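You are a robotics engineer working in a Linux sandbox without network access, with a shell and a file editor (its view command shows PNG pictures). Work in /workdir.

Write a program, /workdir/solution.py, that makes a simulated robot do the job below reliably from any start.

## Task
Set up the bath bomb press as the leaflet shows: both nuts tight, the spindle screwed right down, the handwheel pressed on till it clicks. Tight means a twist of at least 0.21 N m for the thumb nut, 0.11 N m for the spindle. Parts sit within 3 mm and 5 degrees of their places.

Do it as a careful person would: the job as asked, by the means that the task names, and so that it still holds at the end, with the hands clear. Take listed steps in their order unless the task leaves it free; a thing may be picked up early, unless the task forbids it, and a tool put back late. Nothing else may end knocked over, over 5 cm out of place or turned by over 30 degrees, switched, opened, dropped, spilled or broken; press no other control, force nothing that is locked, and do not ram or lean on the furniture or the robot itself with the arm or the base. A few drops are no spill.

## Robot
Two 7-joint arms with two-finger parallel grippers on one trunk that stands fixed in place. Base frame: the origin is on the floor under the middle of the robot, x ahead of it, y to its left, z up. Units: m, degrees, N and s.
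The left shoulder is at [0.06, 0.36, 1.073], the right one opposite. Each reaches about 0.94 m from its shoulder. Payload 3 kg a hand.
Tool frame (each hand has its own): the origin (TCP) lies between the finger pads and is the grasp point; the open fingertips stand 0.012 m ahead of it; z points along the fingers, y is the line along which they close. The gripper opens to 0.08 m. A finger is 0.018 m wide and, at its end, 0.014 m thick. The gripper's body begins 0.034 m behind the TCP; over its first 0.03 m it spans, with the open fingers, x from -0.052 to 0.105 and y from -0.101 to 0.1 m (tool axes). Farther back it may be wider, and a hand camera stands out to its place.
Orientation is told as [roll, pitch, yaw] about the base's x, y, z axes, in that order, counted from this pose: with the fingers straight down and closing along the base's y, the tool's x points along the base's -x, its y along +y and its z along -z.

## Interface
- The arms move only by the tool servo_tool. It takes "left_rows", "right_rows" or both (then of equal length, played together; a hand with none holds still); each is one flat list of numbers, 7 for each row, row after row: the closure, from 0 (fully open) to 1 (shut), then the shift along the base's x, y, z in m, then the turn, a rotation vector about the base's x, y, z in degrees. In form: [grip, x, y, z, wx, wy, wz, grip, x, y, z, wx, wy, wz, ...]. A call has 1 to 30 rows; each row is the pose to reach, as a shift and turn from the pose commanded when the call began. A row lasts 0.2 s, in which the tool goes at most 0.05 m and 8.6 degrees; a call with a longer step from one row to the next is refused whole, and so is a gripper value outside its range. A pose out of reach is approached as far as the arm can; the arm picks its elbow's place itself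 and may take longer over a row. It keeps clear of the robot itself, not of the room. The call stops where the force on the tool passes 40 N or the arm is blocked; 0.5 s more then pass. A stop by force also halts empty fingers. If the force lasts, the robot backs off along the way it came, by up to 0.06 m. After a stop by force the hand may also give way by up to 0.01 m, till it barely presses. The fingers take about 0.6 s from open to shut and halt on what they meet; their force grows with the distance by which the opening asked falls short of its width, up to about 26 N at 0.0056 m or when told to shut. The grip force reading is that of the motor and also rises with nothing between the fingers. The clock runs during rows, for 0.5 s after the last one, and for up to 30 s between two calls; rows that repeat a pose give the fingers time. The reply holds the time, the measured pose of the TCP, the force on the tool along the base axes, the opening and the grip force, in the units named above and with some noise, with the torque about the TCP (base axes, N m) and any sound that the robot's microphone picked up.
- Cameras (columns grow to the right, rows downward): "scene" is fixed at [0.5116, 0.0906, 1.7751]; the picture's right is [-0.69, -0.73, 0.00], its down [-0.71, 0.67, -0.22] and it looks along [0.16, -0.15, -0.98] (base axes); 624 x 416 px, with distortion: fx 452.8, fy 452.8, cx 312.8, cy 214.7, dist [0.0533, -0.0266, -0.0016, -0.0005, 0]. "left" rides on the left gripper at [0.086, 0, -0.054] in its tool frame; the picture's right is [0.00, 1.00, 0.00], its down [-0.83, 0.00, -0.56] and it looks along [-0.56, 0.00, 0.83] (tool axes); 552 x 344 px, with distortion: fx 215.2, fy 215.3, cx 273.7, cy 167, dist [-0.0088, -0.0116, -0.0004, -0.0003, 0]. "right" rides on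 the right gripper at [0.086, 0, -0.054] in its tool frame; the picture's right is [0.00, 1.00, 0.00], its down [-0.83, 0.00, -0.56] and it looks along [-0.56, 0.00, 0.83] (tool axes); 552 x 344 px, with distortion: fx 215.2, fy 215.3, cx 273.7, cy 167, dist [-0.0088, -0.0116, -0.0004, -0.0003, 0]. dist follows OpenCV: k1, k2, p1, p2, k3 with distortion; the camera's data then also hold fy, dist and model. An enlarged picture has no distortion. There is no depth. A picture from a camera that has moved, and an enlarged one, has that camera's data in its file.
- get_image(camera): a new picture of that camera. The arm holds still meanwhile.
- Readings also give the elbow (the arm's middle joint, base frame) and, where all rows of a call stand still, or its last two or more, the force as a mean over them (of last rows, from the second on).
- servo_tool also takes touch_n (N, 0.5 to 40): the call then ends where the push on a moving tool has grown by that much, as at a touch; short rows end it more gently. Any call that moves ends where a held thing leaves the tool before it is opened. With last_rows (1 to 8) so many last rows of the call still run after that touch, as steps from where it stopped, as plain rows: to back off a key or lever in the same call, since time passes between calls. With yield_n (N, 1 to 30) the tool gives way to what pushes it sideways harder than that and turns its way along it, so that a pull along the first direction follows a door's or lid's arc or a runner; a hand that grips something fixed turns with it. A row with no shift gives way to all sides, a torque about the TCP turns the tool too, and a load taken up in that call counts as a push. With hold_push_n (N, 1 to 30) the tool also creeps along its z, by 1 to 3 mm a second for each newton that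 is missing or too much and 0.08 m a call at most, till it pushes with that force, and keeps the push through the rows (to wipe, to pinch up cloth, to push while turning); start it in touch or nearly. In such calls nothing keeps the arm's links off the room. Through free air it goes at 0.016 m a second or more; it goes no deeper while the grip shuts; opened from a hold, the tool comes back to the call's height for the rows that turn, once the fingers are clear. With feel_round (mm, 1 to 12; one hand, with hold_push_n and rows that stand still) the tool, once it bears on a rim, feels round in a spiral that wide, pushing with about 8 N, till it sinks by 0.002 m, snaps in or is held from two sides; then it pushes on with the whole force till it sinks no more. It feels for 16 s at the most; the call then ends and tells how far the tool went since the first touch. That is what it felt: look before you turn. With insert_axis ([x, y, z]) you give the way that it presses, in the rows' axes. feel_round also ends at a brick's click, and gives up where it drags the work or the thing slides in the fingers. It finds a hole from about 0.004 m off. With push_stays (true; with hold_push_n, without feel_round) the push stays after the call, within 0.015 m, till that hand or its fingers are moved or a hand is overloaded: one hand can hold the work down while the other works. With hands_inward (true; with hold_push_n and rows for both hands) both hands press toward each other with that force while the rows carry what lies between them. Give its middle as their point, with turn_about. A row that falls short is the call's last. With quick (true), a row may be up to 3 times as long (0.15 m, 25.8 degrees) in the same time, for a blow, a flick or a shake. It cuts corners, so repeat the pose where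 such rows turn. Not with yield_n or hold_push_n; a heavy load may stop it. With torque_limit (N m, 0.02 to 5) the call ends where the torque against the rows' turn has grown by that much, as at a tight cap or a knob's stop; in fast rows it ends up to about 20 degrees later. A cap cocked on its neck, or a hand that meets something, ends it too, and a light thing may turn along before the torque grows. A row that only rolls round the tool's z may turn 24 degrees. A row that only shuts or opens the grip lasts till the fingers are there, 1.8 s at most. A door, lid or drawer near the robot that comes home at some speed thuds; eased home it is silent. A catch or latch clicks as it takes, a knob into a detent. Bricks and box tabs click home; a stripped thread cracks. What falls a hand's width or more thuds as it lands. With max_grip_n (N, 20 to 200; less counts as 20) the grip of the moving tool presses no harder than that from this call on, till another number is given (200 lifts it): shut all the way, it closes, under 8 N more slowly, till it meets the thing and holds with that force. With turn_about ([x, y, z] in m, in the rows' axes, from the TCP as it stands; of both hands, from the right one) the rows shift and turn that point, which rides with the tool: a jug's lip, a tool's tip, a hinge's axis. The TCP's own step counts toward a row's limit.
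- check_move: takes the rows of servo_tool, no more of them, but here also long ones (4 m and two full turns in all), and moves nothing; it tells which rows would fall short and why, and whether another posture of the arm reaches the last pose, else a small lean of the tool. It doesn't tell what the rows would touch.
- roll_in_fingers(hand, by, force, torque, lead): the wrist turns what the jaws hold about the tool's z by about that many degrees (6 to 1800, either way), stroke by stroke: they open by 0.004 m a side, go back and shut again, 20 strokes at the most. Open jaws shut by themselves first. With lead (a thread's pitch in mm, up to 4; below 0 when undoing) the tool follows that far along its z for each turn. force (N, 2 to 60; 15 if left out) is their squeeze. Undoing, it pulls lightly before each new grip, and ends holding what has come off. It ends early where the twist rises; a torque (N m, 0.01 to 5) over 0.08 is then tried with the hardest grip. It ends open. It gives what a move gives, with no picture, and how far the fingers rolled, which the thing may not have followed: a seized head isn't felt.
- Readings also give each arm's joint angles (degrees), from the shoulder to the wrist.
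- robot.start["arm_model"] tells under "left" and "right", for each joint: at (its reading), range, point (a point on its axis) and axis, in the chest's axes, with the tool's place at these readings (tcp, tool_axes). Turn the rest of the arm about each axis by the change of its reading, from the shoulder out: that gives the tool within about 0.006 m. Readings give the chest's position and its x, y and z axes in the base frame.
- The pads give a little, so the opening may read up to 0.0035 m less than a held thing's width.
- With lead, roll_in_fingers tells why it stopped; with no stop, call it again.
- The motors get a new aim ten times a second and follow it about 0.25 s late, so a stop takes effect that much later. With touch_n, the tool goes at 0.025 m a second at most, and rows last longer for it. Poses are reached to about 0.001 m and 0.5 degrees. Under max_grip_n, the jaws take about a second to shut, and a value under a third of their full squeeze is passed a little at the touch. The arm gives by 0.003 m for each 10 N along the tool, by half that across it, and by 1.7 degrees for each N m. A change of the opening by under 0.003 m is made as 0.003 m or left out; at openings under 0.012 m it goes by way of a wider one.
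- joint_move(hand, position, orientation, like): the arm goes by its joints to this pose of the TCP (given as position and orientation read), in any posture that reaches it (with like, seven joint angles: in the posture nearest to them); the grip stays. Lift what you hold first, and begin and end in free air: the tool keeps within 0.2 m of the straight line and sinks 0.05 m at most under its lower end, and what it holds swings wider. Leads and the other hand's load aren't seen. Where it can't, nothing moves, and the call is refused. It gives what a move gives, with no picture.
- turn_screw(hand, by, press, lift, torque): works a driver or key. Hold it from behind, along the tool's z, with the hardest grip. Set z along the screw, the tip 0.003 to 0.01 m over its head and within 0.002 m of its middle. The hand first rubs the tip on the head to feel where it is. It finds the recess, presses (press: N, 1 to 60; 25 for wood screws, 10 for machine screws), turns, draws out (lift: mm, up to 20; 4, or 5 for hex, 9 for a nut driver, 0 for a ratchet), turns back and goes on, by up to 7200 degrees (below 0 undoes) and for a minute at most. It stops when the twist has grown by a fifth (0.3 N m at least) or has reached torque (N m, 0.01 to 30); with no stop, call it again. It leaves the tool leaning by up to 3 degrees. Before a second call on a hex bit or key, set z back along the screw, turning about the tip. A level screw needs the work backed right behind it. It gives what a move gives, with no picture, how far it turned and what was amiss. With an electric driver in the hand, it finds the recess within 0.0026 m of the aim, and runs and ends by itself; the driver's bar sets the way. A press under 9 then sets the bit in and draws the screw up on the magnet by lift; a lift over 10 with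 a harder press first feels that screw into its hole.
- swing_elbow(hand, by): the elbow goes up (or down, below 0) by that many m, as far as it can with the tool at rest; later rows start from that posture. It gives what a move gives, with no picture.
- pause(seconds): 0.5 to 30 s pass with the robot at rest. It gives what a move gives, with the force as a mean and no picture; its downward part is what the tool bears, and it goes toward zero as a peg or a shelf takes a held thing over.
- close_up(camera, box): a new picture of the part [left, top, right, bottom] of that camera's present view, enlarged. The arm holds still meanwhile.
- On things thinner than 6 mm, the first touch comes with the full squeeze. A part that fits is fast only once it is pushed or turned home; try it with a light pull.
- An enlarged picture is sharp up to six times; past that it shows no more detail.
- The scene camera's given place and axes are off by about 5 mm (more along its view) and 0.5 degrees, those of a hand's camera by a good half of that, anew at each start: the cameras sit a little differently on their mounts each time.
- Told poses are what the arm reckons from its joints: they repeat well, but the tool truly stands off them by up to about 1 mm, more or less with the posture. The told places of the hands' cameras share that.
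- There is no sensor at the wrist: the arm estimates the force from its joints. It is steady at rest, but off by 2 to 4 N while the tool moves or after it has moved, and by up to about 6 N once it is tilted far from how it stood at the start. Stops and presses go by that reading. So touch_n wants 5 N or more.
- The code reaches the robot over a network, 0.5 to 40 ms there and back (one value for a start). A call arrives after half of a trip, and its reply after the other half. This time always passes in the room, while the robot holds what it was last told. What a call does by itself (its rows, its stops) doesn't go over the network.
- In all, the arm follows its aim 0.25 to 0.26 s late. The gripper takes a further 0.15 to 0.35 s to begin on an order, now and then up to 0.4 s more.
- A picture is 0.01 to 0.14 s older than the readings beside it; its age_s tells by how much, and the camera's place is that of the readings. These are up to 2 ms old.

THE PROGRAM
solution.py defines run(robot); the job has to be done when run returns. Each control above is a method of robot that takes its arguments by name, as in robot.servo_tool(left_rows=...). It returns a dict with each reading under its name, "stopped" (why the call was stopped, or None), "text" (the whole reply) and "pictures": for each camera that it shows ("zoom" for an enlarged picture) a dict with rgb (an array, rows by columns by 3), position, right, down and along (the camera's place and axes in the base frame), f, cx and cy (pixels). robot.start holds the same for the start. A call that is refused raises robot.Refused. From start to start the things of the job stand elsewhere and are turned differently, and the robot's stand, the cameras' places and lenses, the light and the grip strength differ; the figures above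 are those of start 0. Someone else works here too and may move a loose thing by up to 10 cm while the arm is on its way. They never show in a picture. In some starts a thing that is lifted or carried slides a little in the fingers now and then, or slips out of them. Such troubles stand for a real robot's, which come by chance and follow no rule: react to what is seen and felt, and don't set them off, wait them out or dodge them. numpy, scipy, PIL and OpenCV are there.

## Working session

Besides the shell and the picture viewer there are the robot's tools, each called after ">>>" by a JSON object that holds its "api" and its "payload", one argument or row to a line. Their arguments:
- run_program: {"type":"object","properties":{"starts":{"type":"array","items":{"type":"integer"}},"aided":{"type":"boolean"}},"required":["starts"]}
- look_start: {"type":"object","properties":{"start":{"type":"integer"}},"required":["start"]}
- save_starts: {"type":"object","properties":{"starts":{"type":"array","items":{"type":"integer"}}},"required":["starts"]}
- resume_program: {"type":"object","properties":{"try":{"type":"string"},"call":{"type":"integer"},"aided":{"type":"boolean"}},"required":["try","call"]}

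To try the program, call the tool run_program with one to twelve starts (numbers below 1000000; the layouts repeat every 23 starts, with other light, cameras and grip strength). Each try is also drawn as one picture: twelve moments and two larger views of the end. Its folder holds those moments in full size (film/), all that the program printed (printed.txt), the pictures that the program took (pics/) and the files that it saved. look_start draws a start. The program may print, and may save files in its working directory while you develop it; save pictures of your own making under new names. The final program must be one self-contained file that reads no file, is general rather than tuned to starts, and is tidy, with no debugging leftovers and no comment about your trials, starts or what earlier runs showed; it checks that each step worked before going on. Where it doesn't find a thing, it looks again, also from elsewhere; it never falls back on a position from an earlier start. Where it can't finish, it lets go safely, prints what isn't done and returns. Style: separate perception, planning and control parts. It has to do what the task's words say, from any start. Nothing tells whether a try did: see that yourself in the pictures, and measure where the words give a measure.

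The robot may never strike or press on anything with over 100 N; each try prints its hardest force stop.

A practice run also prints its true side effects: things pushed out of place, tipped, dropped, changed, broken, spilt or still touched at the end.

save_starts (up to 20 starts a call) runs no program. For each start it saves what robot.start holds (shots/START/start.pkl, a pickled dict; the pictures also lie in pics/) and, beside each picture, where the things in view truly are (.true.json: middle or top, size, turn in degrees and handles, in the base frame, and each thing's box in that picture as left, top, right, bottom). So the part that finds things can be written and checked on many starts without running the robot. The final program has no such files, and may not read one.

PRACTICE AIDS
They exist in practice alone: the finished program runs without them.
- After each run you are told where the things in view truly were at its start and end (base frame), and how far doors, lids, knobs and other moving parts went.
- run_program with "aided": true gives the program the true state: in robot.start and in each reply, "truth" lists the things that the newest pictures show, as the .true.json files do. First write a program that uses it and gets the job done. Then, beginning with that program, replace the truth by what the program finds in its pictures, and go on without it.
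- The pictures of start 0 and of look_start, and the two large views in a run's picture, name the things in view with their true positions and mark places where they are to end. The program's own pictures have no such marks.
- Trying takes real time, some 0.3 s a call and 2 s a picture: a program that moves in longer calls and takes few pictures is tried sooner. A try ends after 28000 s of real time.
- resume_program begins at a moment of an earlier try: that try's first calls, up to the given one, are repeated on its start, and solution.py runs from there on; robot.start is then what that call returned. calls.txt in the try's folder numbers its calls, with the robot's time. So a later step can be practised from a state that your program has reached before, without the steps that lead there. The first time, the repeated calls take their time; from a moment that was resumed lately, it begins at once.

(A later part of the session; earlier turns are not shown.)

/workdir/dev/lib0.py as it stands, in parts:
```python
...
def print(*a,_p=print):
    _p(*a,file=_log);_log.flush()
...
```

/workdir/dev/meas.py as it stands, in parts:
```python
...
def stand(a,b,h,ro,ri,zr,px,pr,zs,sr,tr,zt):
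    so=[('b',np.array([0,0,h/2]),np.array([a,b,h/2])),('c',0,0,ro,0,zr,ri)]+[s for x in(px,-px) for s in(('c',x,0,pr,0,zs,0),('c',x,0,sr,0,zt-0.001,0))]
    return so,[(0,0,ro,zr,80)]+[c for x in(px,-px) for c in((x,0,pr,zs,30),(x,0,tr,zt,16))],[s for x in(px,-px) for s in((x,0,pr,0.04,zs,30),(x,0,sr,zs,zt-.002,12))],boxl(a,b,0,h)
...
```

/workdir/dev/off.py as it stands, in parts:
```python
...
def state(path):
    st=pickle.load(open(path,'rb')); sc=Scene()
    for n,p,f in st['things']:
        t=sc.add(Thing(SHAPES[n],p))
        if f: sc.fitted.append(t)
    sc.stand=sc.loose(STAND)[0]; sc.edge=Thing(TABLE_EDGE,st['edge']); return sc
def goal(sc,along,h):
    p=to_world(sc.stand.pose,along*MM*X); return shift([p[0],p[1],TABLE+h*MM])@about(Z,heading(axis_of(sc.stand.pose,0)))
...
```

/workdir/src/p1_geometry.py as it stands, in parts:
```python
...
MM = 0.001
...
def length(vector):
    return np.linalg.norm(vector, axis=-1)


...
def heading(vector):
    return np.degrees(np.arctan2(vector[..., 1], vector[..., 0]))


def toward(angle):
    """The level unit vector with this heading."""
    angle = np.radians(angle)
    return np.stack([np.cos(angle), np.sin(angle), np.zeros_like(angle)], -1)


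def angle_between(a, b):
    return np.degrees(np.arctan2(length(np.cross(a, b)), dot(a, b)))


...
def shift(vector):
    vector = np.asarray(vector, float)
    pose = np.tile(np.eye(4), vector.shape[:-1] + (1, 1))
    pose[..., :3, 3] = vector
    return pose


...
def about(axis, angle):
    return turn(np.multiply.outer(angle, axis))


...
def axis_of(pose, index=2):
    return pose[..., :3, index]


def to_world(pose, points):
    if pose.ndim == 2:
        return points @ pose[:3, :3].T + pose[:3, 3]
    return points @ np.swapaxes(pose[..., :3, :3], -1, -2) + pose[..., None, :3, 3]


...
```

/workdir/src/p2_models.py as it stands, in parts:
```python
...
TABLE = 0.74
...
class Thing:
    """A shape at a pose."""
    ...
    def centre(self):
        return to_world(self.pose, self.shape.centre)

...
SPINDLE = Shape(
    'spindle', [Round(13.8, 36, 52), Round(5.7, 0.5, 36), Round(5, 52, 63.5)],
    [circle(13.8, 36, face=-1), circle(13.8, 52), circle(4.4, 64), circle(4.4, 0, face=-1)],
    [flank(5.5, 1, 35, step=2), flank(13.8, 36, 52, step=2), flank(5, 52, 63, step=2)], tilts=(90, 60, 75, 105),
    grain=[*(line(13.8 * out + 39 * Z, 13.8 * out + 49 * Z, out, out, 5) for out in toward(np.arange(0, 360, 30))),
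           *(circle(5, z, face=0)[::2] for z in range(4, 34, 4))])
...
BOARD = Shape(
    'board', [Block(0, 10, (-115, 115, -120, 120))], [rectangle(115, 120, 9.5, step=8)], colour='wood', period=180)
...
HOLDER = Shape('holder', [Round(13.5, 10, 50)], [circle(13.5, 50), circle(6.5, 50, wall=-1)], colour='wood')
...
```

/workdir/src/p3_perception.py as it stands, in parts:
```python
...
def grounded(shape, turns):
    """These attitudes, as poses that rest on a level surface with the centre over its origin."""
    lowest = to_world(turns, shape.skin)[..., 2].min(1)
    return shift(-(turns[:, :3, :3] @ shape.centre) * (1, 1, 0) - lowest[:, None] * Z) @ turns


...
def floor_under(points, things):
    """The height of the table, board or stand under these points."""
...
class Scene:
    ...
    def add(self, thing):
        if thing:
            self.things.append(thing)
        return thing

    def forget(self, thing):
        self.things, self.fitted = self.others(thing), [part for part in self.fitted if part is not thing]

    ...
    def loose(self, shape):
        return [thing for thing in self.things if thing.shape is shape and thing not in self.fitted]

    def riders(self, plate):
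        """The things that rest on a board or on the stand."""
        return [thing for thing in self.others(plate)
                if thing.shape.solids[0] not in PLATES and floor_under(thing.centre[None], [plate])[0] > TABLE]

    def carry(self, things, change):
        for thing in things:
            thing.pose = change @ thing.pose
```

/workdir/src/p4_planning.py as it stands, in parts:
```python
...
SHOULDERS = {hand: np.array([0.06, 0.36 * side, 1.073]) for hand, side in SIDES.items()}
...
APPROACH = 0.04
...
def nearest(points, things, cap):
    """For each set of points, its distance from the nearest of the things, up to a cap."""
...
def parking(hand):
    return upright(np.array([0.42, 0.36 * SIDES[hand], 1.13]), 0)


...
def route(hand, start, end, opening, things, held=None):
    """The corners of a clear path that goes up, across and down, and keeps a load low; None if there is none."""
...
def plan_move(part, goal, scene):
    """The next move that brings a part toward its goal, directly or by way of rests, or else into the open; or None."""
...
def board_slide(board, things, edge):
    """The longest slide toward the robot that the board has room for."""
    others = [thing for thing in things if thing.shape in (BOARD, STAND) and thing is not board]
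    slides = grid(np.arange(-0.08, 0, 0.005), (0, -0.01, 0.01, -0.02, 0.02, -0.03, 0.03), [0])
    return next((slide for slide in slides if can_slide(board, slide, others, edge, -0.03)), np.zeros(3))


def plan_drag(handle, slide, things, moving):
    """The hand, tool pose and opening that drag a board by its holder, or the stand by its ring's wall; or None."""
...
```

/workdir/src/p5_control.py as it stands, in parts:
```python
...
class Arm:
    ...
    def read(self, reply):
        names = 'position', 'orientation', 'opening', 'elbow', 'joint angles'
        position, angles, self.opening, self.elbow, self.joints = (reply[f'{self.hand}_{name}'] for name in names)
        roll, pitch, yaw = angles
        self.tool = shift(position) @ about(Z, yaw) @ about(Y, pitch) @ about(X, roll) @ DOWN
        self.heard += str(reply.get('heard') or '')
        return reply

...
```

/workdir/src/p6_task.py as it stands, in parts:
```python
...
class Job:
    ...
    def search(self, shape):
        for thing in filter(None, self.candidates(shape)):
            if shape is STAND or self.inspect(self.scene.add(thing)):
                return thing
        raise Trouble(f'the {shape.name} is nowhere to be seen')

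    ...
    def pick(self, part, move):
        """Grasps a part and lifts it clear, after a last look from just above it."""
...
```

```bash
cd /workdir && ls runs/039_start12 runs/039_start13 runs/038_start13 | head -150; grep -v "in grown" runs/042_start12/log.txt | head -60
```

```text
runs/038_start13:
calls.txt
film
film.png
pics
printed.txt
solution.py

runs/039_start12:
calls.txt
cases.pkl
film
film.png
log.txt
o001_grown.jpg
o002_grown.jpg
o003_grown.jpg
o004_grown.jpg
o005_grown.jpg
o006_findstand.jpg
o007_grown.jpg
o008_grown.jpg
o009_grown.jpg
o010_grown.jpg
o011_grown.jpg
o012_findboard.jpg
o013_grown.jpg
o014_grown.jpg
o015_grown.jpg
o016_grown.jpg
o017_grown.jpg
o018_findboard.jpg
o019_grown.jpg
o020_grown.jpg
o021_grown.jpg
o022_grown.jpg
o023_grown.jpg
o024_findleaflet.jpg
o025_survey.jpg
o026_grown.jpg
o027_grown.jpg
o028_grown.jpg
o029_grown.jpg
o030_grown.jpg
o031_grown.jpg
o032_grown.jpg
o033_grown.jpg
o034_grown.jpg
o035_grown.jpg
o036_refitboard.jpg
o037_grown.jpg
o038_grown.jpg
o039_grown.jpg
o040_grown.jpg
o041_grown.jpg
o042_grown.jpg
o043_grown.jpg
o044_grown.jpg
o045_grown.jpg
o046_grown.jpg
o047_refitboard.jpg
o048_grown.jpg
o049_grown.jpg
o050_grown.jpg
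o051_grown.jpg
o052_grown.jpg
o053_refitholder.jpg
o054_grown.jpg
o055_grown.jpg
o056_findcup.jpg
o057_grown.jpg
o058_grown.jpg
o059_grown.jpg
o060_grown.jpg
o061_grown.jpg
o062_findplunger.jpg
o063_grown.jpg
o064_grown.jpg
o065_grown.jpg
o066_grown.jpg
o067_grown.jpg
o068_findcrossbar.jpg
o069_grown.jpg
o070_grown.jpg
o071_grown.jpg
o072_grown.jpg
o073_grown.jpg
o074_findthumbnut.jpg
o075_grown.jpg
o076_grown.jpg
o077_grown.jpg
o078_grown.jpg
o079_findthumbnut.jpg
o080_grown.jpg
o081_grown.jpg
o082_grown.jpg
o083_grown.jpg
o084_grown.jpg
o085_grown.jpg
o086_findhandwheel.jpg
o087_grown.jpg
o088_grown.jpg
o089_grown.jpg
o090_grown.jpg
o091_grown.jpg
o092_findsleeve.jpg
o093_grown.jpg
o094_grown.jpg
o095_grown.jpg
o096_grown.jpg
o097_grown.jpg
o098_grown.jpg
o099_grown.jpg
o100_grown.jpg
o101_grown.jpg
o102_grown.jpg
o103_findspindle.jpg
o104_grown.jpg
o105_grown.jpg
o106_grown.jpg
o107_grown.jpg
o108_grown.jpg
o109_refitstand.jpg
o110_grown.jpg
o111_grown.jpg
o112_grown.jpg
o113_grown.jpg
o114_grown.jpg
o115_grown.jpg
o116_grown.jpg
o117_grown.jpg
o118_grown.jpg
o119_grown.jpg
o120_grown.jpg
o121_grown.jpg
o122_grown.jpg
o123_grown.jpg
o124_grown.jpg
o125_refitstand.jpg
o126_grown.jpg
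o127_grown.jpg
o128_grown.jpg
o129_grown.jpg
o130_grown.jpg
o131_refitstand.jpg
o132_grown.jpg
o133_grown.jpg
o134_grown.jpg
o135_grown.jpg
o136_grown.jpg
  499/   1 #292 try 35 0 0
  509/   7 #296 0.69 bend 19 roll -180 [ 0.933 -0.36   0.85 ] [-0.2  0.1  0.8] [-0.4 -0.  -0.3] [-2.9, 66.2, 4.4, 59.6, -6.6, 19.4, -177.1] None
  511/   8 #297 0.709 bend 26 roll -180 [ 0.952 -0.36   0.85 ] [-0.  -0.3 -0.1] [0.  0.2 0.2] [-2.1, 73.0, 4.1, 46.8, -6.6, 25.2, -176.8] None
  512/   8 #298 0.712 bend 27 roll -180 [ 0.955 -0.36   0.85 ] [-0.2  0.2  0.2] [ 0.2 -0.3  0.2] [-2.0, 75.1, 4.2, 42.6, -6.6, 27.7, -177.1] None
  512/   9 #299 0.715 bend 29 roll -180 [ 0.958 -0.36   0.85 ] [-0.3  0.9 -0.8] [-0.   0.2 -0.3] [-2.2, 76.5, 4.8, 40.1, -6.4, 28.3, -178.2] None
  513/   9 #300 0.717 bend 30 roll -180 [ 0.96 -0.36  0.85] [ 0.6 -0.6  0.4] [0.  0.1 0.1] [-1.8, 77.9, 4.5, 37.7, -6.4, 29.5, -177.6] None
  514/  10 #301 0.719 bend 33 roll -180 [ 0.9625 -0.36    0.85  ] [ 0.1  0.1 -0.7] [-0.1  0.1  0. ] [-1.6, 81.6, 4.7, 30.7, -6.1, 32.8, -178.3] None
  515/  10 #302 0.722 bend 35 roll -180 [ 0.9655 -0.36    0.85  ] [ 3.   0.2 -0.2] [0.  0.1 0.1] [-1.5, 82.1, 4.7, 29.7, -6.0, 33.2, -178.3] None
  517/  12 #303 try 45 0 0
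  520/  13 #305 0.69 bend 6 roll -180 [ 0.9445 -0.36    0.85  ] [-0.3  0.3 -0.1] [-0.4  0.   0. ] [-3.4, 69.1, 4.3, 59.4, -11.8, 6.7, -172.2] None
  522/  14 #306 0.709 bend 13 roll -180 [ 0.964 -0.36   0.85 ] [ 0.2  0.1 -0.1] [0.1 0.  0. ] [-3.1, 76.2, 5.4, 46.0, -11.5, 13.0, -173.9] None
  523/  15 #307 0.712 bend 14 roll -180 [ 0.967 -0.36   0.85 ] [-0.   0.1 -0.3] [0.1 0.1 0. ] [-3.0, 77.9, 5.7, 43.0, -11.3, 14.4, -174.3] None
  524/  15 #308 0.715 bend 16 roll -180 [ 0.97 -0.36  0.85] [-0.3 -0.1  0.4] [0.1 0.1 0. ] [-2.8, 80.2, 6.1, 38.7, -11.1, 16.3, -174.9] None
  524/  16 #309 0.717 bend 17 roll -180 [ 0.972 -0.36   0.85 ] [-0.2  0.4 -0.3] [-0.4 -0.2  0. ] [-2.9, 81.8, 6.9, 35.4, -10.6, 18.2, -175.8] None
  525/  16 #310 0.719 bend 20 roll -180 [ 0.974 -0.36   0.85 ] [ 1.1 -0.1  0.2] [0.1 0.1 0. ] [-2.5, 83.3, 6.5, 33.0, -10.7, 18.9, -175.8] None
  526/  17 #311 0.722 bend 22 roll -180 [ 0.977 -0.36   0.85 ] [ 2.6 -0.3 -0.4] [0.1 0.  0. ] [-1.5, 87.4, 5.2, 25.2, -7.6, 22.5, -177.6] None
  529/  18 #312   ELBOW [0.3237, -0.406, 1.259] [0.7795, -0.36, 0.9192] [-16.1, 41.4, 21.1, 83.0, -16.2, 58.6, -171.5]
  529/  18 #312 try 38 -10 0
  533/  21 #315 0.69 bend 17 roll -153 [ 0.935 -0.36   0.85 ] [-0.2  0.3 -0.3] [-0.  -0.2  0.2] [2.4, 66.5, -4.4, 59.8, -12.0, 17.0, -157.4] None
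  535/  21 #316 0.709 bend 23 roll -158 [ 0.955 -0.36   0.85 ] [1.  0.3 0.8] [-0.2  0.2 -0.3] [1.3, 73.2, -2.6, 47.4, -11.3, 22.2, -159.7] None
  536/  22 #317 0.712 bend 25 roll -158 [ 0.958 -0.36   0.85 ] [-0.2 -0.8 -0.1] [ 0.5 -0.1  0.2] [1.7, 75.2, -3.2, 43.3, -11.4, 24.7, -159.2] None
  536/  22 #318 0.715 bend 26 roll -159 [ 0.961 -0.36   0.85 ] [-0.   0.6  0.1] [-0.1  0.2  0.3] [1.2, 77.0, -2.5, 40.2, -10.9, 25.7, -160.0] None
  537/  23 #319 0.717 bend 28 roll -160 [ 0.9635 -0.36    0.85  ] [-0.3 -0.3 -0.5] [ 0.  -0.3 -0.2] [1.0, 80.0, -1.8, 34.3, -10.4, 28.8, -161.5] None
  538/  23 #320 0.719 bend 31 roll -161 [ 0.9655 -0.36    0.85  ] [ 0.3  0.1 -0.4] [-0.2  0.2 -0.3] [0.9, 80.9, -1.7, 33.0, -10.3, 28.8, -161.6] None
  539/  24 #321 0.722 bend 32 roll -161 [ 0.9685 -0.36    0.85  ] [ 2.3  0.1 -0.2] [-0.1  0.2  0.3] [1.2, 84.9, -2.5, 25.6, -9.0, 32.2, -161.9] None
  541/  25 #322 try 38 15 0
  546/  27 #325 0.69 bend 19 roll -218 [ 0.932 -0.36   0.85 ] [-0.  -0.2 -0.1] [ 0.1 -0.3 -0. ] [-12.9, 67.7, 20.0, 60.8, -9.4, 17.8, -197.9] None
  547/  29 #326 0.709 bend 25 roll -213 [ 0.953 -0.36   0.85 ] [ 0.1 -0.1  0.3] [-0.2  0.2 -0.1] [-11.9, 75.2, 22.8, 47.2, -12.8, 23.9, -197.7] None
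  548/  29 #327 0.712 bend 26 roll -212 [ 0.956 -0.36   0.85 ] [ 0.3 -0.2 -0.5] [-0.1  0.2 -0.1] [-11.4, 76.4, 22.9, 44.8, -12.7, 25.0, -198.0] None
  549/  30 #328 0.715 bend 28 roll -210 [ 0.9595 -0.36    0.85  ] [-0.3  0.7  0.6] [ 0.4 -0.2  0.2] [-9.9, 79.2, 22.3, 39.0, -12.7, 28.0, -197.9] None
  550/  30 #329 0.717 bend 29 roll -210 [ 0.9615 -0.36    0.85  ] [-0.1 -0.6 -1.2] [0.1 0.2 0.1] [-9.7, 79.9, 22.7, 37.6, -12.5, 28.1, -198.4] None
  550/  31 #330 0.719 bend 32 roll -208 [ 0.9635 -0.36    0.85  ] [ 0.3 -0.4  0.5] [-0.3  0.  -0.2] [-9.0, 82.2, 23.4, 33.2, -11.9, 30.5, -199.7] None
  551/  31 #331 0.722 bend 34 roll -207 [ 0.967 -0.36   0.85 ] [3.8 0.8 0.7] [-0.3  0.  -0.2] [-8.9, 82.6, 23.5, 32.5, -11.9, 30.8, -199.9] None
  554/  33 #332 try 38 8 20
  558/  35 #335 0.69 bend 17 roll -182 [ 0.9355 -0.36    0.85  ] [-0.   0.2  0.5] [0.1 0.  0. ] [-5.9, 66.8, 9.2, 60.4, -1.8, 15.8, -171.6] None
  560/  36 #336 0.709 bend 23 roll -178 [ 0.9555 -0.36    0.85  ] [ 0.2 -0.1  0.1] [ 0.1  0.  -0.1] [-4.7, 74.0, 9.2, 46.6, -2.1, 22.3, -171.6] None
  561/  37 #337 0.712 bend 24 roll -178 [ 0.9585 -0.36    0.85  ] [-0.2  0.9 -1. ] [-0.3 -0.2 -0.1] [-4.8, 75.7, 9.6, 43.3, -1.9, 24.1, -172.0] None
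  562/  37 #338 0.715 bend 26 roll -177 [ 0.9615 -0.36    0.85  ] [ 0.2 -1.   0.6] [0.1 0.  0.5] [-4.0, 77.3, 8.7, 40.5, -2.2, 25.0, -170.8] None
  562/  38 #339 0.717 bend 28 roll -176 [ 0.964 -0.36   0.85 ] [-0.9  0.3 -0.7] [ 0.1  0.  -0.1] [-3.8, 80.5, 9.2, 34.2, -2.1, 28.1, -171.9] None
  563/  38 #340 0.719 bend 30 roll -175 [ 0.966 -0.36   0.85 ] [ 0.5 -0.2  1.6] [ 0.1 -0.1 -0.1] [-3.4, 82.3, 9.2, 31.1, -2.1, 29.4, -171.9] None
  564/  39 #341 0.722 bend 32 roll -175 [ 0.969 -0.36   0.85 ] [ 2.4 -0.4 -1. ] [-0.2  0.2  0.1] [0.9, 84.5, -4.1, 26.5, 15.3, 31.7, -176.3] None
  567/  41 #342 try 40 -20 -20
  572/  44 #345 0.69 bend 20 roll -148 [ 0.9305 -0.36    0.85  ] [-0.  -0.4  0.1] [-0.2  0.1 -0.2] [10.7, 66.4, -16.8, 62.3, -8.8, 16.1, -163.6] None
  573/  45 #346 0.709 bend 26 roll -155 [ 0.9525 -0.36    0.85  ] [-0.2  0.3  0.2] [-0.2  0.1 -0.2] [8.0, 73.6, -15.0, 48.1, -8.2, 22.7, -165.2] None
  574/  45 #347 0.712 bend 27 roll -157 [ 0.956 -0.36   0.85 ] [ 0.7 -0.1 -0.7] [ 0.2 -0.1  0.2] [7.9, 75.1, -15.4, 45.1, -8.2, 24.7, -164.9] None
  575/  46 #348 0.715 bend 28 roll -158 [ 0.9595 -0.36    0.85  ] [-0.5  0.5  0.3] [ 0.2 -0.2  0.2] [7.0, 78.1, -14.9, 39.4, -7.9, 27.3, -165.5] None
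  576/  46 #349 0.717 bend 30 roll -159 [ 0.9615 -0.36    0.85  ] [-0.4 -0.5 -0.5] [ 0.   0.2 -0.3] [6.6, 78.8, -14.5, 38.1, -7.8, 27.3, -166.1] None
  576/  47 #350 0.719 bend 32 roll -161 [ 0.964 -0.36   0.85 ] [ 0.4 -0.1  0. ] [-0.4  0.   0.2] [5.9, 81.5, -14.1, 32.9, -7.2, 30.0, -166.3] None
  578/  47 #351 0.722 bend 34 roll -163 [ 0.967 -0.36   0.85 ] [ 2.5  0.3 -0.8] [ 0.2 -0.  -0. ] [10.3, 86.8, -32.7, 26.9, 16.3, 33.1, -172.7] None
```

```bash
cd /workdir && cat dev/harness.py; cat src/p1_geometry.py
```

```text
# ---- development harness ----
import time, pickle, traceback, builtins
np.set_printoptions(precision=4, suppress=True, linewidth=250)
_log = open('log.txt', 'w'); _T = {'t': 0, 'truth': [], 'r0': time.time(), 'calls': 0, 'job': None, 'n': 0}
def log(*a):
    builtins.print('%5.0f/%4.0f #%d' % (_T['t'], time.time() - _T['r0'], _T['calls']), *a, file=_log); _log.flush()
def print(*a):
    log('PRINT', *a); builtins.print(*a)
class Spy:
    def __init__(s, r): s.r = r; s.start = r.start; s.Refused = r.Refused
    def __getattr__(s, n):
        def call(**k):
            _T['calls'] += 1
            try: r = getattr(s.r, n)(**k)
            except s.Refused as e: log('  REFUSED', n, e); raise
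            _T['t'] = r.get('time', _T['t'])
            if r.get('pictures') and 'truth' in r: _T['truth'] = r['truth']
            if 'right_elbow' in r and r['right_elbow'][1] < _T.get('ey', -0.385): _T['ey'] = r['right_elbow'][1] - .01; log('  ELBOW', r['right_elbow'], r['right_position'], r['right_joint angles'])
            if n == 'joint_move' and abs(r[k['hand'] + '_joint angles'][2]) > 15: log('  JM', k['like'], r[k['hand'] + '_joint angles'])
            extra = [l for l in r['text'].split('\n') if l and not l.startswith(('left', 'right', 'chest', 'time', 'stops so far', 'taken'))] if n != 'close_up' else []
            if extra and not (len(extra) == 1 and 'touch' in extra[0] and 'touch_n' in k and VERBOSE < 2): log('     .', n, {a: b for a, b in k.items() if 'rows' not in a}, ' | '.join(extra).replace('the commanded pose', 'cp').replace('the force on the tool', 'force')[:200])
            return r
        return call
_NAMES = {'thumb nut': 'nut'}
def true_of(th):
    c = [t for t in _T['truth'] if t['name'].split()[-1] == _NAMES.get(th.shape.name, th.shape.name)]
    return min(c, key=lambda t: length(np.array(t['centre']) - th.centre)) if c else None
def tell(th):
    if th is None: return 'None'
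    t = true_of(th); s = '%s %s t%.0f' % (th.shape.name, th.centre, angle_between(axis_of(th.pose), Z))
    return s + (' ERR %s t%.0f' % (((th.centre - t['centre']) * 1000).round(1), t['tilt']) if t else '')
def wrap(owner, name, after):
    f = getattr(owner, name) if owner else globals()[name]
    def g(*a, **k):
        r = f(*a, **k); after(r, *a, **k); return r
    setattr(owner, name, g) if owner else globals().__setitem__(name, g)
_bf = [None]
_merit = merit
def merit(thing, found, views):
    v = _merit(thing, found, views); _bf.append((v, found)); return v
def lastfit():
    f = max(_bf[1:], key=lambda x: x[0])[1] if len(_bf) > 1 else None; del _bf[1:]
    return 'e%.2f c%.2f n%d' % f if f else ''
def overlay(tag, things, views, others):
    ims = []
    for v in views[:3]:
        im = v.rgb.copy()
        for t in things:
            s = t and v.sight(t, [o for o in (*others, *things) if o is not t and o], 0.8 * MM)
            if s:
                for u, w in zip(v.project(s.points)[0], s.strengths): cv2.circle(im, tuple((np.clip(u, -999, 999) * 16).round().astype(int).tolist()), 14, (0, 255, 0) if w > .5 else (255, 0, 0), -1, cv2.LINE_AA, 4)
        ims.append(cv2.resize(im, (552, 344)))
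    _T['n'] += 1
    if ims: cv2.imwrite('o%03d_%s.jpg' % (_T['n'], tag.replace(' ', '')), np.hstack(ims)[..., ::-1])
    return 'o%d' % _T['n']
wrap(None, 'find', lambda r, shape, views, known, *a, **k: log('   find', shape.name if r is None else '', tell(r), lastfit(), overlay('find' + shape.name, [r], views, known)))
wrap(None, 'refit', lambda r, th, views, known, *a: log('   refit', r, tell(th), lastfit(), overlay('refit' + th.shape.name, [th], views, known)))
_cases = []
def _meta(v): return dict(told=v.told, focal=v.focal, middle=v.middle, tool=v.tool, opening=2 * length(origin(v.hands[0].pose) - origin(v.tool)), mount=v.camera.mount.copy(), grey=v.camera.grey.copy())
def record(name):
    f = globals()[name]
    def g(first, views, known, *a, **k):
        c = dict(kind=name, shape=getattr(first, 'shape', first).name, pose=getattr(first, 'pose', None), views=[_meta(v) for v in (views if isinstance(views, list) else [views])], known=[(t.shape.name, t.pose) for t in known if t is not first], args=[x for x in a if not isinstance(x, list)], truth=_T['truth'], call=_T['calls'])
        r = f(first, views, known, *a, **k); c['o'] = _T['n']; _cases.append(c); pickle.dump(_cases, open('cases.pkl', 'wb')); return r
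    globals()[name] = g
def _g(r, held, views, known):
    th = None if r is None else Thing(held.shape, views[0].tool @ r)
    log('   gauge', tell(th), lastfit(), r is not None and 'slid %s %s' % (((to_world(r, held.shape.centre) - held.centre) * 1000).round(1), swing(axis_of(held.pose), axis_of(r)).round(1)), overlay('gauge' + held.shape.name, [th], views, known))
wrap(None, 'gauge', _g)
for _n in ('find', 'refit', 'gauge'): record(_n)
_refine = refine
def refine(things, views, others, spread, *a, **k):
    import sys
    before = things[0].centre; _refine(things, views, others, spread, *a, **k); who = sys._getframe(1).f_code.co_name
    if who != 'best_fit': log('   refine in', who, tell(things[0]), 'by', ((things[0].centre - before) * 1000).round(1), 'e%.2f c%.2f n%d' % match(things[0], views[-1:], others), overlay(who, things, views[::-1], others), [(c.mount * [1e3, 1e3, 1e3, 1, 1, 1]).round(2) for c in k.get('cameras', ())] or '')
wrap(None, 'plan_move', lambda m, part, *a: log('  plan', part.shape.name, m and '%s cost %.1f lean %.0f w%.0f/%.0f final %s' % (m.hand, m.cost, angle_between(axis_of(m.pick), -Z), m.width * 1e3, m.opening * 1e3, m.final)))
wrap(None, 'side_view', lambda r, *a: r is None and log('   NO side view'))
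wrap(None, 'find_wall', lambda r, *a: log('   wall', origin(r.pose)))
wrap(None, 'stand_slide', lambda r, *a: log('  stand_slide', r))
wrap(None, 'find_table_edge', lambda r, *a: log('   edge', origin(r.pose), heading(axis_of(r.pose, 0))))
def _st(a): return 'p %s lean %.1f open %.4f' % (origin(a.tool), angle_between(axis_of(a.tool), -Z), a.opening) + (' bottom %.1f' % ((origin(a.part.pose)[2] - TABLE) * 1000) if a.held else '')
wrap(Arm, 'creep', lambda r, a, g, **k: (r or a.held) and log('    creep touched', r, _st(a), 'short', ((origin(g) - origin(a.tool)) * 1000).round(1)))
wrap(Job, 'find_stand', lambda r, j: log('  find_stand fitted', len(j.scene.fitted)))
wrap(Arm, 'take', lambda r, a, *b: log('    take', _st(a)))
wrap(Arm, 'push_down', lambda r, a, *b, **k: log('    push', _st(a)))
wrap(Arm, 'screw', lambda r, a, *b: log('    screw', r, _st(a)))
wrap(Job, 'sits', lambda r, j, part, step, *a: log('  sits', r, np.array(misfit(part, j.goal(step, step.seat))) * [1e3, 1e3, 1]))
def _save(j, tag):
    st = dict(things=[(t.shape.name, t.pose, t in j.scene.fitted) for t in j.scene.things], edge=j.scene.edge.pose, home=j.board_home, calls=_T['calls'],
              cams={h: (a.camera.mount, a.camera.grey, a.closure) for h, a in j.arms.items()}, start={k: v for k, v in j.robot.start.items() if k != 'truth'})
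    pickle.dump(st, open('state_%s.pkl' % tag, 'wb')); log('DONE', tag)
wrap(Job, 'carry_out', lambda r, j, step: _save(j, str(STEPS.index(step) + 1)))
wrap(Job, 'survey', lambda r, j: _save(j, 's'))
wrap(Job, 'bring_stand_near', lambda r, j: _save(j, '0'))
def run(robot):
    spy = Spy(robot)
    try:
        if RESUME:
            st = pickle.load(open(RESUME, 'rb')); spy.start = st['start']; j = Job(spy); _T['calls'] = st['calls'] - 1
            r = spy.pause(seconds=0.5); shapes = {s.name: s for s in list(globals().values()) if isinstance(s, Shape)}
            for h, a in j.arms.items(): a.read(r); a.camera.mount, a.camera.grey, a.closure = st['cams'][h]
            for n, p, f in st['things']:
                t = j.scene.add(Thing(shapes[n], p))
                if f: j.scene.fitted.append(t)
            j.scene.stand = j.scene.loose(STAND)[0]; j.scene.edge = Thing(TABLE_EDGE, st['edge']); j.board_home = st.get('home') if st.get('slide') is None else np.array([0.8022, -0.3939, 0.745])
            for a in j.arms.values(): a.wall = origin(j.scene.loose(WALL)[0].pose)[1]
            j.survey = lambda: None
            if not RESUME.endswith('_s.pkl'): j.bring_stand_near = lambda: None
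        else: j = Job(spy)
        globals().update(j=j, robot=robot); exec(EXTRA, globals())
        j.run()
    except BaseException:
        log(traceback.format_exc())
"""Assembles the bath bomb press.

The parts are found by fitting their edges to pictures from the hand cameras. Grasps
and paths are planned against a model of the hands, the arms and everything found.
Each step is checked by touch and by sight before the next one begins.
"""
import contextlib
import copy
import functools
from collections import namedtuple

import cv2
import numpy as np
from scipy.spatial.transform import Rotation

# ======================================================================================
# Geometry: metres and degrees; a pose is a 4 x 4 matrix, or a stack of them
# ======================================================================================

MM = 0.001
X, Y, Z = np.eye(3)


def length(vector):
    return np.linalg.norm(vector, axis=-1)


def unit(vector):
    return vector / (length(vector)[..., None] + 1e-12)


def dot(a, b):
    return (a * b).sum(-1)


def heading(vector):
    return np.degrees(np.arctan2(vector[..., 1], vector[..., 0]))


def toward(angle):
    """The level unit vector with this heading."""
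    angle = np.radians(angle)
    return np.stack([np.cos(angle), np.sin(angle), np.zeros_like(angle)], -1)


def angle_between(a, b):
    return np.degrees(np.arctan2(length(np.cross(a, b)), dot(a, b)))


def swing(a, b):
    """The shortest rotation vector that takes direction a to direction b."""
    return unit(np.cross(a, b)) * angle_between(a, b)[..., None]


def shift(vector):
    vector = np.asarray(vector, float)
    pose = np.tile(np.eye(4), vector.shape[:-1] + (1, 1))
    pose[..., :3, 3] = vector
    return pose


def turn(vector):
    vector = np.asarray(vector, float)
    matrices = Rotation.from_rotvec(vector.reshape(-1, 3), degrees=True).as_matrix()
    pose = shift(np.zeros_like(vector))
    pose[..., :3, :3] = matrices.reshape(vector.shape + (3,))
    return pose


def about(axis, angle):
    return turn(np.multiply.outer(angle, axis))


def turn_in_place(pose, vector, point=None):
    point = origin(pose) if point is None else point
    return shift(point) @ turn(vector) @ shift(-point) @ pose


def turn_between(start, end):
    """The rotation vector, in base axes, from one pose's attitude to another's."""
    return Rotation.from_matrix(end[..., :3, :3] @ start[:3, :3].T).as_rotvec(degrees=True)


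def origin(pose):
    return pose[..., :3, 3]


def axis_of(pose, index=2):
    return pose[..., :3, index]


def to_world(pose, points):
    if pose.ndim == 2:
        return points @ pose[:3, :3].T + pose[:3, 3]
    return points @ np.swapaxes(pose[..., :3, :3], -1, -2) + pose[..., None, :3, 3]


def to_local(pose, points):
    return (points - pose[:3, 3]) @ pose[:3, :3]


def relative(base, pose):
    return np.linalg.inv(base) @ pose


def spaced(start, end, step):
    """The middles of equal pieces, at most a step long, between two values."""
    count = max(1, int(np.ceil(abs(end - start) / step)))
    return start + (end - start) * (np.arange(count) + 0.5) / count


def grid(*values):
    return np.stack(np.meshgrid(*values, indexing='ij'), -1).reshape(-1, len(values))


class Round:
    """A cylinder or tube along z, given in millimetres."""

    def __init__(self, radius, low, high, bore=0, x=0):
        self.radius, self.low, self.high, self.bore = np.array([radius, low, high, bore]) * MM
        self.foot = x * MM * X
        self.corners = MM * grid((x - radius, x + radius), (-radius, radius), (low, high))

    def distance(self, points):
        out = length((points - self.foot)[..., :2])
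        side = np.maximum(out - self.radius, self.bore - out if self.bore else -1)
        end = np.maximum(self.low - points[..., 2], points[..., 2] - self.high)
        inside = np.minimum(np.maximum(side, end), 0)
        return np.hypot(np.maximum(side, 0), np.maximum(end, 0)) + inside

    def hides(self, points, eye, slack):
        start, ray = points - self.foot, eye - points + 1e-9

        def within(radius):
            a, b = dot(ray[:, :2], ray[:, :2]), dot(start[:, :2], ray[:, :2])
            root = np.sqrt(np.maximum(b * b - a * (dot(start[:, :2], start[:, :2]) - radius ** 2), 0))
            return (-b - root) / a, (-b + root) / a

        ends = (np.array([[self.low + slack], [self.high - slack]]) - start[:, 2]) / ray[:, 2]
        enter, leave = within(self.radius - slack)
        enter = np.maximum(np.maximum(enter, ends.min(0)), 0)
        leave = np.minimum(np.minimum(leave, ends.max(0)), 1)
        if not self.bore:
            return enter < leave
        into_bore, out_of_bore = within(self.bore + slack)
        return (enter < leave) & ((enter < into_bore) | (leave > out_of_bore))

    def skin(self, step):
        """Points on the outer surface, and their normals."""
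        rings = [(self.radius, z, 0) for z in (self.low, *spaced(self.low, self.high, step), self.high)]
        for radius in spaced(self.bore, self.radius, step):
            rings += [(radius, self.low, -1), (radius, self.high, 1)]
        points, normals = [], []
        for radius, z, face in rings:
            out = toward(spaced(0, 360, min(60, np.degrees(step / radius))))
            points.append(self.foot + radius * out + z * Z)
            normals.append(np.tile(face * Z, (len(out), 1)) if face else out)
        return np.vstack(points), np.vstack(normals)


class Block:
    """The solid between two level rectangles (x0, x1, y0, y1), given in millimetres."""

    def __init__(self, low, high, bottom, top=None):
        corners = MM * np.array([[(x0, y0, z), (x1, y0, z), (x1, y1, z), (x0, y1, z)]
                                 for z, (x0, x1, y0, y1) in ((low, bottom), (high, top or bottom))])
        sides = [[corners[0, k - 1], corners[0, k], corners[1, k], corners[1, k - 1]] for k in range(4)]
        self.corners = corners.reshape(-1, 3)
        self.faces = np.array(sides + [corners[0, ::-1], corners[1]])
        self.normals = unit(np.cross(self.faces[:, 2] - self.faces[:, 0], self.faces[:, 3] - self.faces[:, 1]))
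        self.levels = dot(self.normals, self.faces[:, 0])

    def distance(self, points):
        return (points @ self.normals.T - self.levels).max(-1)

    def hides(self, points, eye, slack):
        rate = (eye - points) @ self.normals.T + 1e-12
        crossing = (self.levels - slack - points @ self.normals.T) / rate
        enter = np.where(rate < 0, crossing, 0).max(1)
        return np.maximum(enter, 0) < np.minimum(np.where(rate > 0, crossing, 1).min(1), 1)

    def skin(self, step):
        points, normals = [], []
        for (a, b, c, d), normal in zip(self.faces, self.normals):
            counts = 1 + np.ceil(np.array([length(b - a), length(d - a)]) / step).astype(int)
            u, v = grid(*(np.linspace(0, 1, count) for count in counts)).T[..., None]
            points.append((a + u * (b - a)) * (1 - v) + (d + u * (c - d)) * v)
            normals.append(np.tile(normal, (len(u), 1)))
        return np.vstack(points), np.vstack(normals)
```

```bash
cd /workdir && nproc && cat > /tmp/rel.py <<'E'
exec(open('/workdir/dev/off.py').read())
import re
fs={}
for f in sorted(glob.glob('/workdir/runs/0*/state_s.pkl')): fs[int(re.search(r'start(\d+)',f).group(1))]=f
for k in sorted(fs):
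    try: sc=state(fs[k])
    except Exception as e: print(k,e); continue
    sp=sc.loose(SPINDLE); h=sc.loose(HOLDER)
    if not sp or not h: print(k,'missing'); continue
    sp,h=sp[0],h[0]; b=min(sc.loose(BOARD),key=lambda b:length(b.centre-h.centre))
    print(k,fs[k][14:26],'holder',h.centre[:2],'rel',(sp.centre-h.centre)[:2],'d %.3f'%length((sp.centre-h.centre)[:2]),'z %.3f'%sp.centre[2],'axis %.0f'%heading(axis_of(sp.pose)),'board',b.centre[:2],'%.0f'%heading(h.centre-b.centre),'stand',sc.stand.centre[:2],'reach %.3f'%length((sp.centre-SHOULDERS['right'])[:2]))
E
python3 /tmp/rel.py; sed -n '/^class Scene/,$p' src/p3_perception.py; sed -n '/^def grounded/,/^def [a-f,h-z]/p' src/p3_perception.py
```

```text
2
0 030_start0/s holder [ 0.838  -0.2725] rel [ 0.0322 -0.0311] d 0.045 z 0.763 axis -114 board [ 0.7579 -0.3267] 34 stand [ 0.7114 -0.0662] reach 0.812
1 036_start1/s holder [ 0.8378 -0.1194] rel [0.0315 0.0272] d 0.042 z 0.765 axis -166 board [ 0.7576 -0.1745] 34 stand [0.7406 0.1529] reach 0.852
2 028_start2/s holder [ 0.8318 -0.2311] rel [ 0.0455 -0.0307] d 0.055 z 0.754 axis 20 board [ 0.7469 -0.2779] 29 stand [0.6918 0.0079] reach 0.823
3 missing
4 035_start4/s holder [ 0.8387 -0.2198] rel [0.0283 0.0129] d 0.031 z 0.763 axis 79 board [ 0.758  -0.2746] 34 stand [ 0.7836 -0.0213] reach 0.821
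5 030_start5/s holder [ 0.83   -0.1563] rel [-0.0233 -0.0662] d 0.070 z 0.763 axis -159 board [ 0.7532 -0.2165] 38 stand [0.7511 0.0462] reach 0.759
6 035_start6/s holder [ 0.843  -0.2347] rel [ 0.0093 -0.0395] d 0.041 z 0.763 axis 156 board [ 0.7581 -0.2833] 30 stand [ 0.7552 -0.0081] reach 0.797
7 030_start7/s holder [ 0.8374 -0.187 ] rel [0.0446 0.0021] d 0.045 z 0.754 axis -17 board [ 0.7551 -0.2382] 32 stand [0.6933 0.0514] reach 0.840
8 031_start8/s holder [ 0.8278 -0.1129] rel [ 0.0168 -0.0474] d 0.050 z 0.763 axis -52 board [ 0.7673 -0.1891] 52 stand [0.7479 0.0873] reach 0.810
9 035_start9/s holder [ 0.8427 -0.2288] rel [-0.0312 -0.0003] d 0.031 z 0.766 axis 66 board [ 0.7594 -0.2783] 31 stand [ 0.7188 -0.0007] reach 0.763
10 036_start10/ holder [ 0.8872 -0.3199] rel [-0.0278 -0.0316] d 0.042 z 0.764 axis -178 board [ 0.8075 -0.3745] 34 stand [ 0.7889 -0.1036] reach 0.799
11 036_start11/ holder [ 0.8379 -0.2197] rel [ 0.047 -0.025] d 0.053 z 0.754 axis 38 board [ 0.7579 -0.2747] 35 stand [ 0.7466 -0.0083] reach 0.833
12 039_start12/ holder [ 0.8397 -0.1722] rel [0.0605 0.0309] d 0.068 z 0.754 axis -54 board [ 0.7607 -0.2279] 35 stand [0.7448 0.0358] reach 0.868
13 039_start13/ holder [ 0.8378 -0.2193] rel [ 0.0722 -0.0305] d 0.078 z 0.751 axis 84 board [ 0.7575 -0.2746] 35 stand [ 0.7091 -0.0134] reach 0.857
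14 039_start14/ holder [ 0.8376 -0.2199] rel [ 0.037  -0.0203] d 0.042 z 0.761 axis -95 board [ 0.7575 -0.275 ] 35 stand [0.6989 0.0016] reach 0.823
15 039_start15/ holder [ 0.8366 -0.2193] rel [ 0.0166 -0.05  ] d 0.053 z 0.762 axis 63 board [ 0.7562 -0.2746] 34 stand [0.7186 0.0422] reach 0.798
class Scene:
    """Everything found so far, apart from what a hand holds."""

    def __init__(self):
        self.things, self.fitted = [], []
        self.stand = self.edge = None

    def add(self, thing):
        if thing:
            self.things.append(thing)
        return thing

    def forget(self, thing):
        self.things, self.fitted = self.others(thing), [part for part in self.fitted if part is not thing]

    @property
    def press(self):
        return [self.stand, *self.fitted]

    def others(self, thing):
        return [other for other in self.things if other is not thing]

    def table_around(self, point, half):
        """An area round a point that ends at the table's edge."""
        near, *rest = around(point, half)
        return max(near, origin(self.edge.pose)[0]) if self.edge else near, *rest

    def loose(self, shape):
        return [thing for thing in self.things if thing.shape is shape and thing not in self.fitted]

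    def riders(self, plate):
        """The things that rest on a board or on the stand."""
        return [thing for thing in self.others(plate)
                if thing.shape.solids[0] not in PLATES and floor_under(thing.centre[None], [plate])[0] > TABLE]

    def carry(self, things, change):
        for thing in things:
            thing.pose = change @ thing.pose

def grounded(shape, turns):
    """These attitudes, as poses that rest on a level surface with the centre over its origin."""
    lowest = to_world(turns, shape.skin)[..., 2].min(1)
    return shift(-(turns[:, :3, :3] @ shape.centre) * (1, 1, 0) - lowest[:, None] * Z) @ turns


def attitudes(shape, tilts, step):
```

```bash
cd /workdir && cat > dev/mc.py <<'E'
exec(open('/workdir/dev/off.py').read())
import re
fs={}
for f in sorted(glob.glob('/workdir/runs/0*/state_6.pkl')): fs[int(re.search(r'start(\d+)',f).group(1))]=f
def scene_with(k,rel,yaw):
    sc=state(fs[k])
    for s in sc.loose(SPINDLE): sc.forget(s)
    h=sc.loose(HOLDER)[0]; c=np.array([*(h.centre[:2]+rel),TABLE])
    pose=shift(c)@grounded(SPINDLE,(about(Z,yaw)@about(Y,90))[None])[0]
    drum=to_world(pose,np.array([0,0,0.044]))
    pose=shift((floor_under(drum[None],sc.things)[0]-TABLE)*Z)@pose
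    sp=Thing(SPINDLE,pose)
    if nearest(to_world(pose,SPINDLE.skin),sc.things,0.01)<-0.3*MM: return None,None
    return sc,sc.add(sp)
def sim(sc,sp,verbose=False):
    home=None; out=[]
    for _ in range(5):
        m=plan_move(sp,goal(sc,0,130),sc)
        out.append('none' if m is None else '%s%.1f w%.0f l%.0f%s'%(m.hand[0],m.cost,m.width*1e3,angle_between(axis_of(m.pick),-Z),'F' if m.final else ''))
        awkward=m is None or m.cost>3.5 and not m.final
        h=sc.loose(HOLDER)[0]; b=min(sc.loose(BOARD),key=lambda b:length(b.centre-h.centre))
        if awkward and home is None:
            s=board_slide(b,sc.things,sc.edge); mv=[b,*sc.riders(b)]
            if length(s)>0.01 and plan_drag(h,s,sc.things,mv):
                home=1; sc.carry(mv,shift(s)); out.append('drag%s'%(s[:2]*1e3).round()); continue
            out.append('nodrag%s'%(s[:2]*1e3).round())
        if m is None: return False,out
        if route(m.hand,parking(m.hand),m.pick@shift(-APPROACH*Z),m.opening,sc.things) is None: return False,out+['noroute']
        if m.final: return True,out
        sp.pose=m.target
    return False,out
def sample(n,seed):
    rng=np.random.default_rng(seed)
    while n:
        k=rng.choice(sorted(fs)); rel=rng.uniform(0.03,0.085)*toward(rng.uniform(-180,180) if rng.random()<.35 else rng.uniform(-60,75))[:2]; yaw=rng.uniform(-180,180)
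        rel=rel.round(3); yaw=round(yaw)
        sc,sp=scene_with(k,rel,yaw)
        if sc: n-=1; yield k,rel,yaw,sc,sp
if __name__=='__main__' and len(sys.argv)>1:
    good=0;N=int(sys.argv[1])
    for k,rel,yaw,sc,sp in sample(N,int(sys.argv[2])):
        d=length((sp.centre-SHOULDERS['right'])[:2]); z=sp.centre[2]; t=time.time()
        ok,out=sim(sc,sp); good+=ok
        print('ok  ' if ok else 'FAIL',k,rel,yaw,'d %.3f z %.3f'%(d,z),' | '.join(out),'%.0fs'%(time.time()-t),flush=True)
    print(good,'of',N)
E
(timeout 550 python3 dev/mc.py 60 1 > /tmp/mc1.txt 2>&1 &) ; timeout 550 python3 dev/mc.py 60 2 > /tmp/mc2.txt 2>&1; cat /tmp/mc1.txt; grep -c ok /tmp/mc2.txt; grep -v ^ok /tmp/mc2.txt
```

```text
FAIL 1 [ 0.069 -0.019] 104 d 0.875 z 0.753 none | drag[-80.   0.] | none 2s
ok   14 [0.038 0.007] -138 d 0.829 z 0.763 r2.8 w32 l15 | r2.5 w28 l45F 12s
ok   0 [ 0.07  -0.032] 122 d 0.850 z 0.753 r6.5 w20 l29 | drag[-80.   0.] | r5.2 w32 l45F 20s
ok   8 [ 0.044 -0.037] 115 d 0.839 z 0.763 r3.1 w11 l20 | r2.4 w28 l45F 12s
ok   5 [0.019 0.029] 136 d 0.823 z 0.763 r2.3 w64 l15 | r2.4 w28 l45F 12s
ok   3 [-0.016 -0.074] 50 d 0.818 z 0.763 r1.4 w11 l9 | r3.0 w28 l30F 12s
ok   5 [ 0.029 -0.045] 62 d 0.815 z 0.763 r1.2 w11 l9 | r2.6 w28 l37F 9s
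ok   4 [-0.035  0.063] -157 d 0.771 z 0.763 r0.2 w28 l0 | r2.5 w28 l45F 8s
FAIL 3 [ 0.053 -0.053] -66 d 0.885 z 0.753 none | drag[-80.   0.] | none 0s
ok   11 [-0.039 -0.019] -87 d 0.749 z 0.763 r3.2 w28 l30F 1s
FAIL 1 [0.063 0.022] 122 d 0.881 z 0.753 none | drag[-80.   0.] | none 0s
ok   11 [ 0.029 -0.018] -132 d 0.816 z 0.763 r3.2 w64 l20 | r2.5 w28 l45F 14s
ok   14 [-0.009  0.073] 9 d 0.798 z 0.753 r4.8 w11 l10 | drag[-80.   0.] | r1.7 w11 l10 | r2.9 w28 l45F 34s
ok   7 [-0.045  0.031] -174 d 0.760 z 0.763 r0.7 w11 l0 | l2.5 w28 l52F 9s
ok   11 [ 0.042 -0.019] 126 d 0.829 z 0.763 r2.3 w28 l15 | r2.4 w28 l45F 9s
FAIL 3 [ 0.073 -0.014] 94 d 0.904 z 0.753 none | drag[-80.   0.] | none 0s
ok   11 [ 0.042 -0.006] 105 d 0.831 z 0.763 r2.4 w64 l17 | r2.4 w28 l45F 9s
ok   3 [-0.065 -0.033] 167 d 0.766 z 0.763 r1.2 w11 l0 | r2.6 w28 l45F 11s
ok   8 [0.039 0.012] -123 d 0.847 z 0.763 r6.4 w11 l30 | drag[-80. -10.] | r2.8 w28 l38F 17s
ok   0 [0.082 0.005] -128 d 0.865 z 0.753 none | drag[-80.   0.] | r5.0 w28 l38F 4s
ok   15 [ 0.02  -0.024] -146 d 0.805 z 0.763 r3.5 w20 l15 | r2.5 w28 l45F 13s
ok   14 [ 0.011 -0.043] -145 d 0.795 z 0.763 r5.6 w32 l36F 5s
ok   0 [ 0.051 -0.045] -173 d 0.830 z 0.763 r1.1 w28 l16 | r2.8 w28 l30F 9s
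ok   14 [-0.022  0.042] -158 d 0.777 z 0.763 r1.3 w32 l5 | r2.5 w28 l45F 9s
ok   14 [0.026 0.023] -58 d 0.820 z 0.763 r2.4 w11 l12 | r2.5 w28 l45F 12s
ok   15 [-0.036  0.036] -29 d 0.761 z 0.763 r0.4 w28 l8 | r2.6 w28 l37F 8s
ok   1 [0.022 0.023] 150 d 0.842 z 0.763 none | drag[-80.   0.] | r1.3 w64 l3 | r2.4 w28 l45F 14s
ok   15 [ 0.006 -0.033] 18 d 0.790 z 0.763 r1.7 w11 l8 | r2.6 w28 l30F 7s
ok   12 [ 0.041 -0.051] -161 d 0.832 z 0.763 r5.6 w32 l47F 5s
ok   4 [ 0.02  -0.027] -155 d 0.807 z 0.763 r3.9 w20 l18 | drag[-80.   0.] | r3.5 w64 l0 | l2.5 w28 l45F 26s
ok   5 [0.031 0.016] 110 d 0.831 z 0.763 r2.4 w64 l17 | r2.4 w28 l45F 11s
ok   2 [0.035 0.03 ] -134 d 0.822 z 0.763 r1.2 w28 l12 | r2.7 w28 l30F 9s
ok   2 [-0.011  0.059] -80 d 0.784 z 0.763 r0.4 w28 l5 | r2.5 w28 l45F 9s
ok   15 [-0.027 -0.052] -5 d 0.755 z 0.763 r0.5 w11 l0 | r2.7 w28 l30F 5s
ok   14 [0.05  0.006] -167 d 0.840 z 0.763 r1.5 w28 l15 | r2.5 w28 l45F 9s
ok   7 [0.021 0.025] 153 d 0.823 z 0.763 r3.3 w64 l22 | l2.5 w28 l52F 16s
ok   9 [ 0.043 -0.041] 168 d 0.831 z 0.763 r1.3 w28 l16 | r2.4 w28 l45F 10s
ok   1 [ 0.013 -0.054] 161 d 0.813 z 0.763 r2.3 w32 l7 | l2.5 w28 l45F 14s
ok   12 [ 0.077 -0.032] 76 d 0.871 z 0.753 none | drag[-80. -30.] | r8.3 w20 l40 | l2.6 w28 l37F 15s
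ok   8 [0.033 0.026] 132 d 0.846 z 0.763 r4.4 w64 l20 | drag[-80. -10.] | r1.9 w18 l0 | r4.6 w28 l30F 35s
ok   10 [ 0.01  -0.059] -29 d 0.837 z 0.763 r2.1 w11 l18 | r2.5 w28 l37F 8s
ok   0 [0.071 0.02 ] 133 d 0.856 z 0.753 none | drag[-80.   0.] | r5.2 w32 l45F 5s
ok   7 [ 0.032 -0.025] -131 d 0.823 z 0.763 r6.6 w32 l45F 7s
ok   8 [0.03  0.044] -100 d 0.849 z 0.763 r3.6 w32 l21 | drag[-80. -10.] | r5.2 w32 l43F 17s
ok   2 [0.021 0.045] -179 d 0.812 z 0.763 r2.1 w11 l15 | r2.7 w28 l30F 11s
ok   2 [0.015 0.042] 95 d 0.805 z 0.763 r1.1 w28 l10 | r2.7 w28 l30F 8s
ok   9 [ 0.064 -0.028] 46 d 0.853 z 0.753 none | drag[-80.   0.] | r5.8 w11 l25 | l2.6 w28 l37F 11s
ok   10 [0.025 0.044] -29 d 0.856 z 0.763 r5.9 w11 l17 | drag[-80.   0.] | r2.8 w11 l23 | l0.2 w28 l0 | l2.5 w28 l45F 27s
FAIL 0 [0.073 0.03 ] 100 d 0.859 z 0.753 none | drag[-80.   0.] | none 1s
ok   14 [-0.026 -0.046] 90 d 0.758 z 0.763 r0.3 w28 l5 | r2.6 w28 l45F 5s
ok   4 [0.001 0.047] -51 d 0.802 z 0.763 r1.2 w11 l5 | r2.6 w28 l37F 8s
40
FAIL 3 [ 0.056 -0.025] 61 d 0.887 z 0.753 none | drag[-80.   0.] | none 2s
FAIL 3 [ 0.049 -0.063] -105 d 0.882 z 0.753 none | drag[-80.   0.] | none 0s
FAIL 3 [ 0.056 -0.063] -88 d 0.889 z 0.753 none | drag[-80.   0.] | none 0s
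FAIL 3 [ 0.074 -0.038] 51 d 0.905 z 0.753 none | drag[-80.   0.] | none 0s
```

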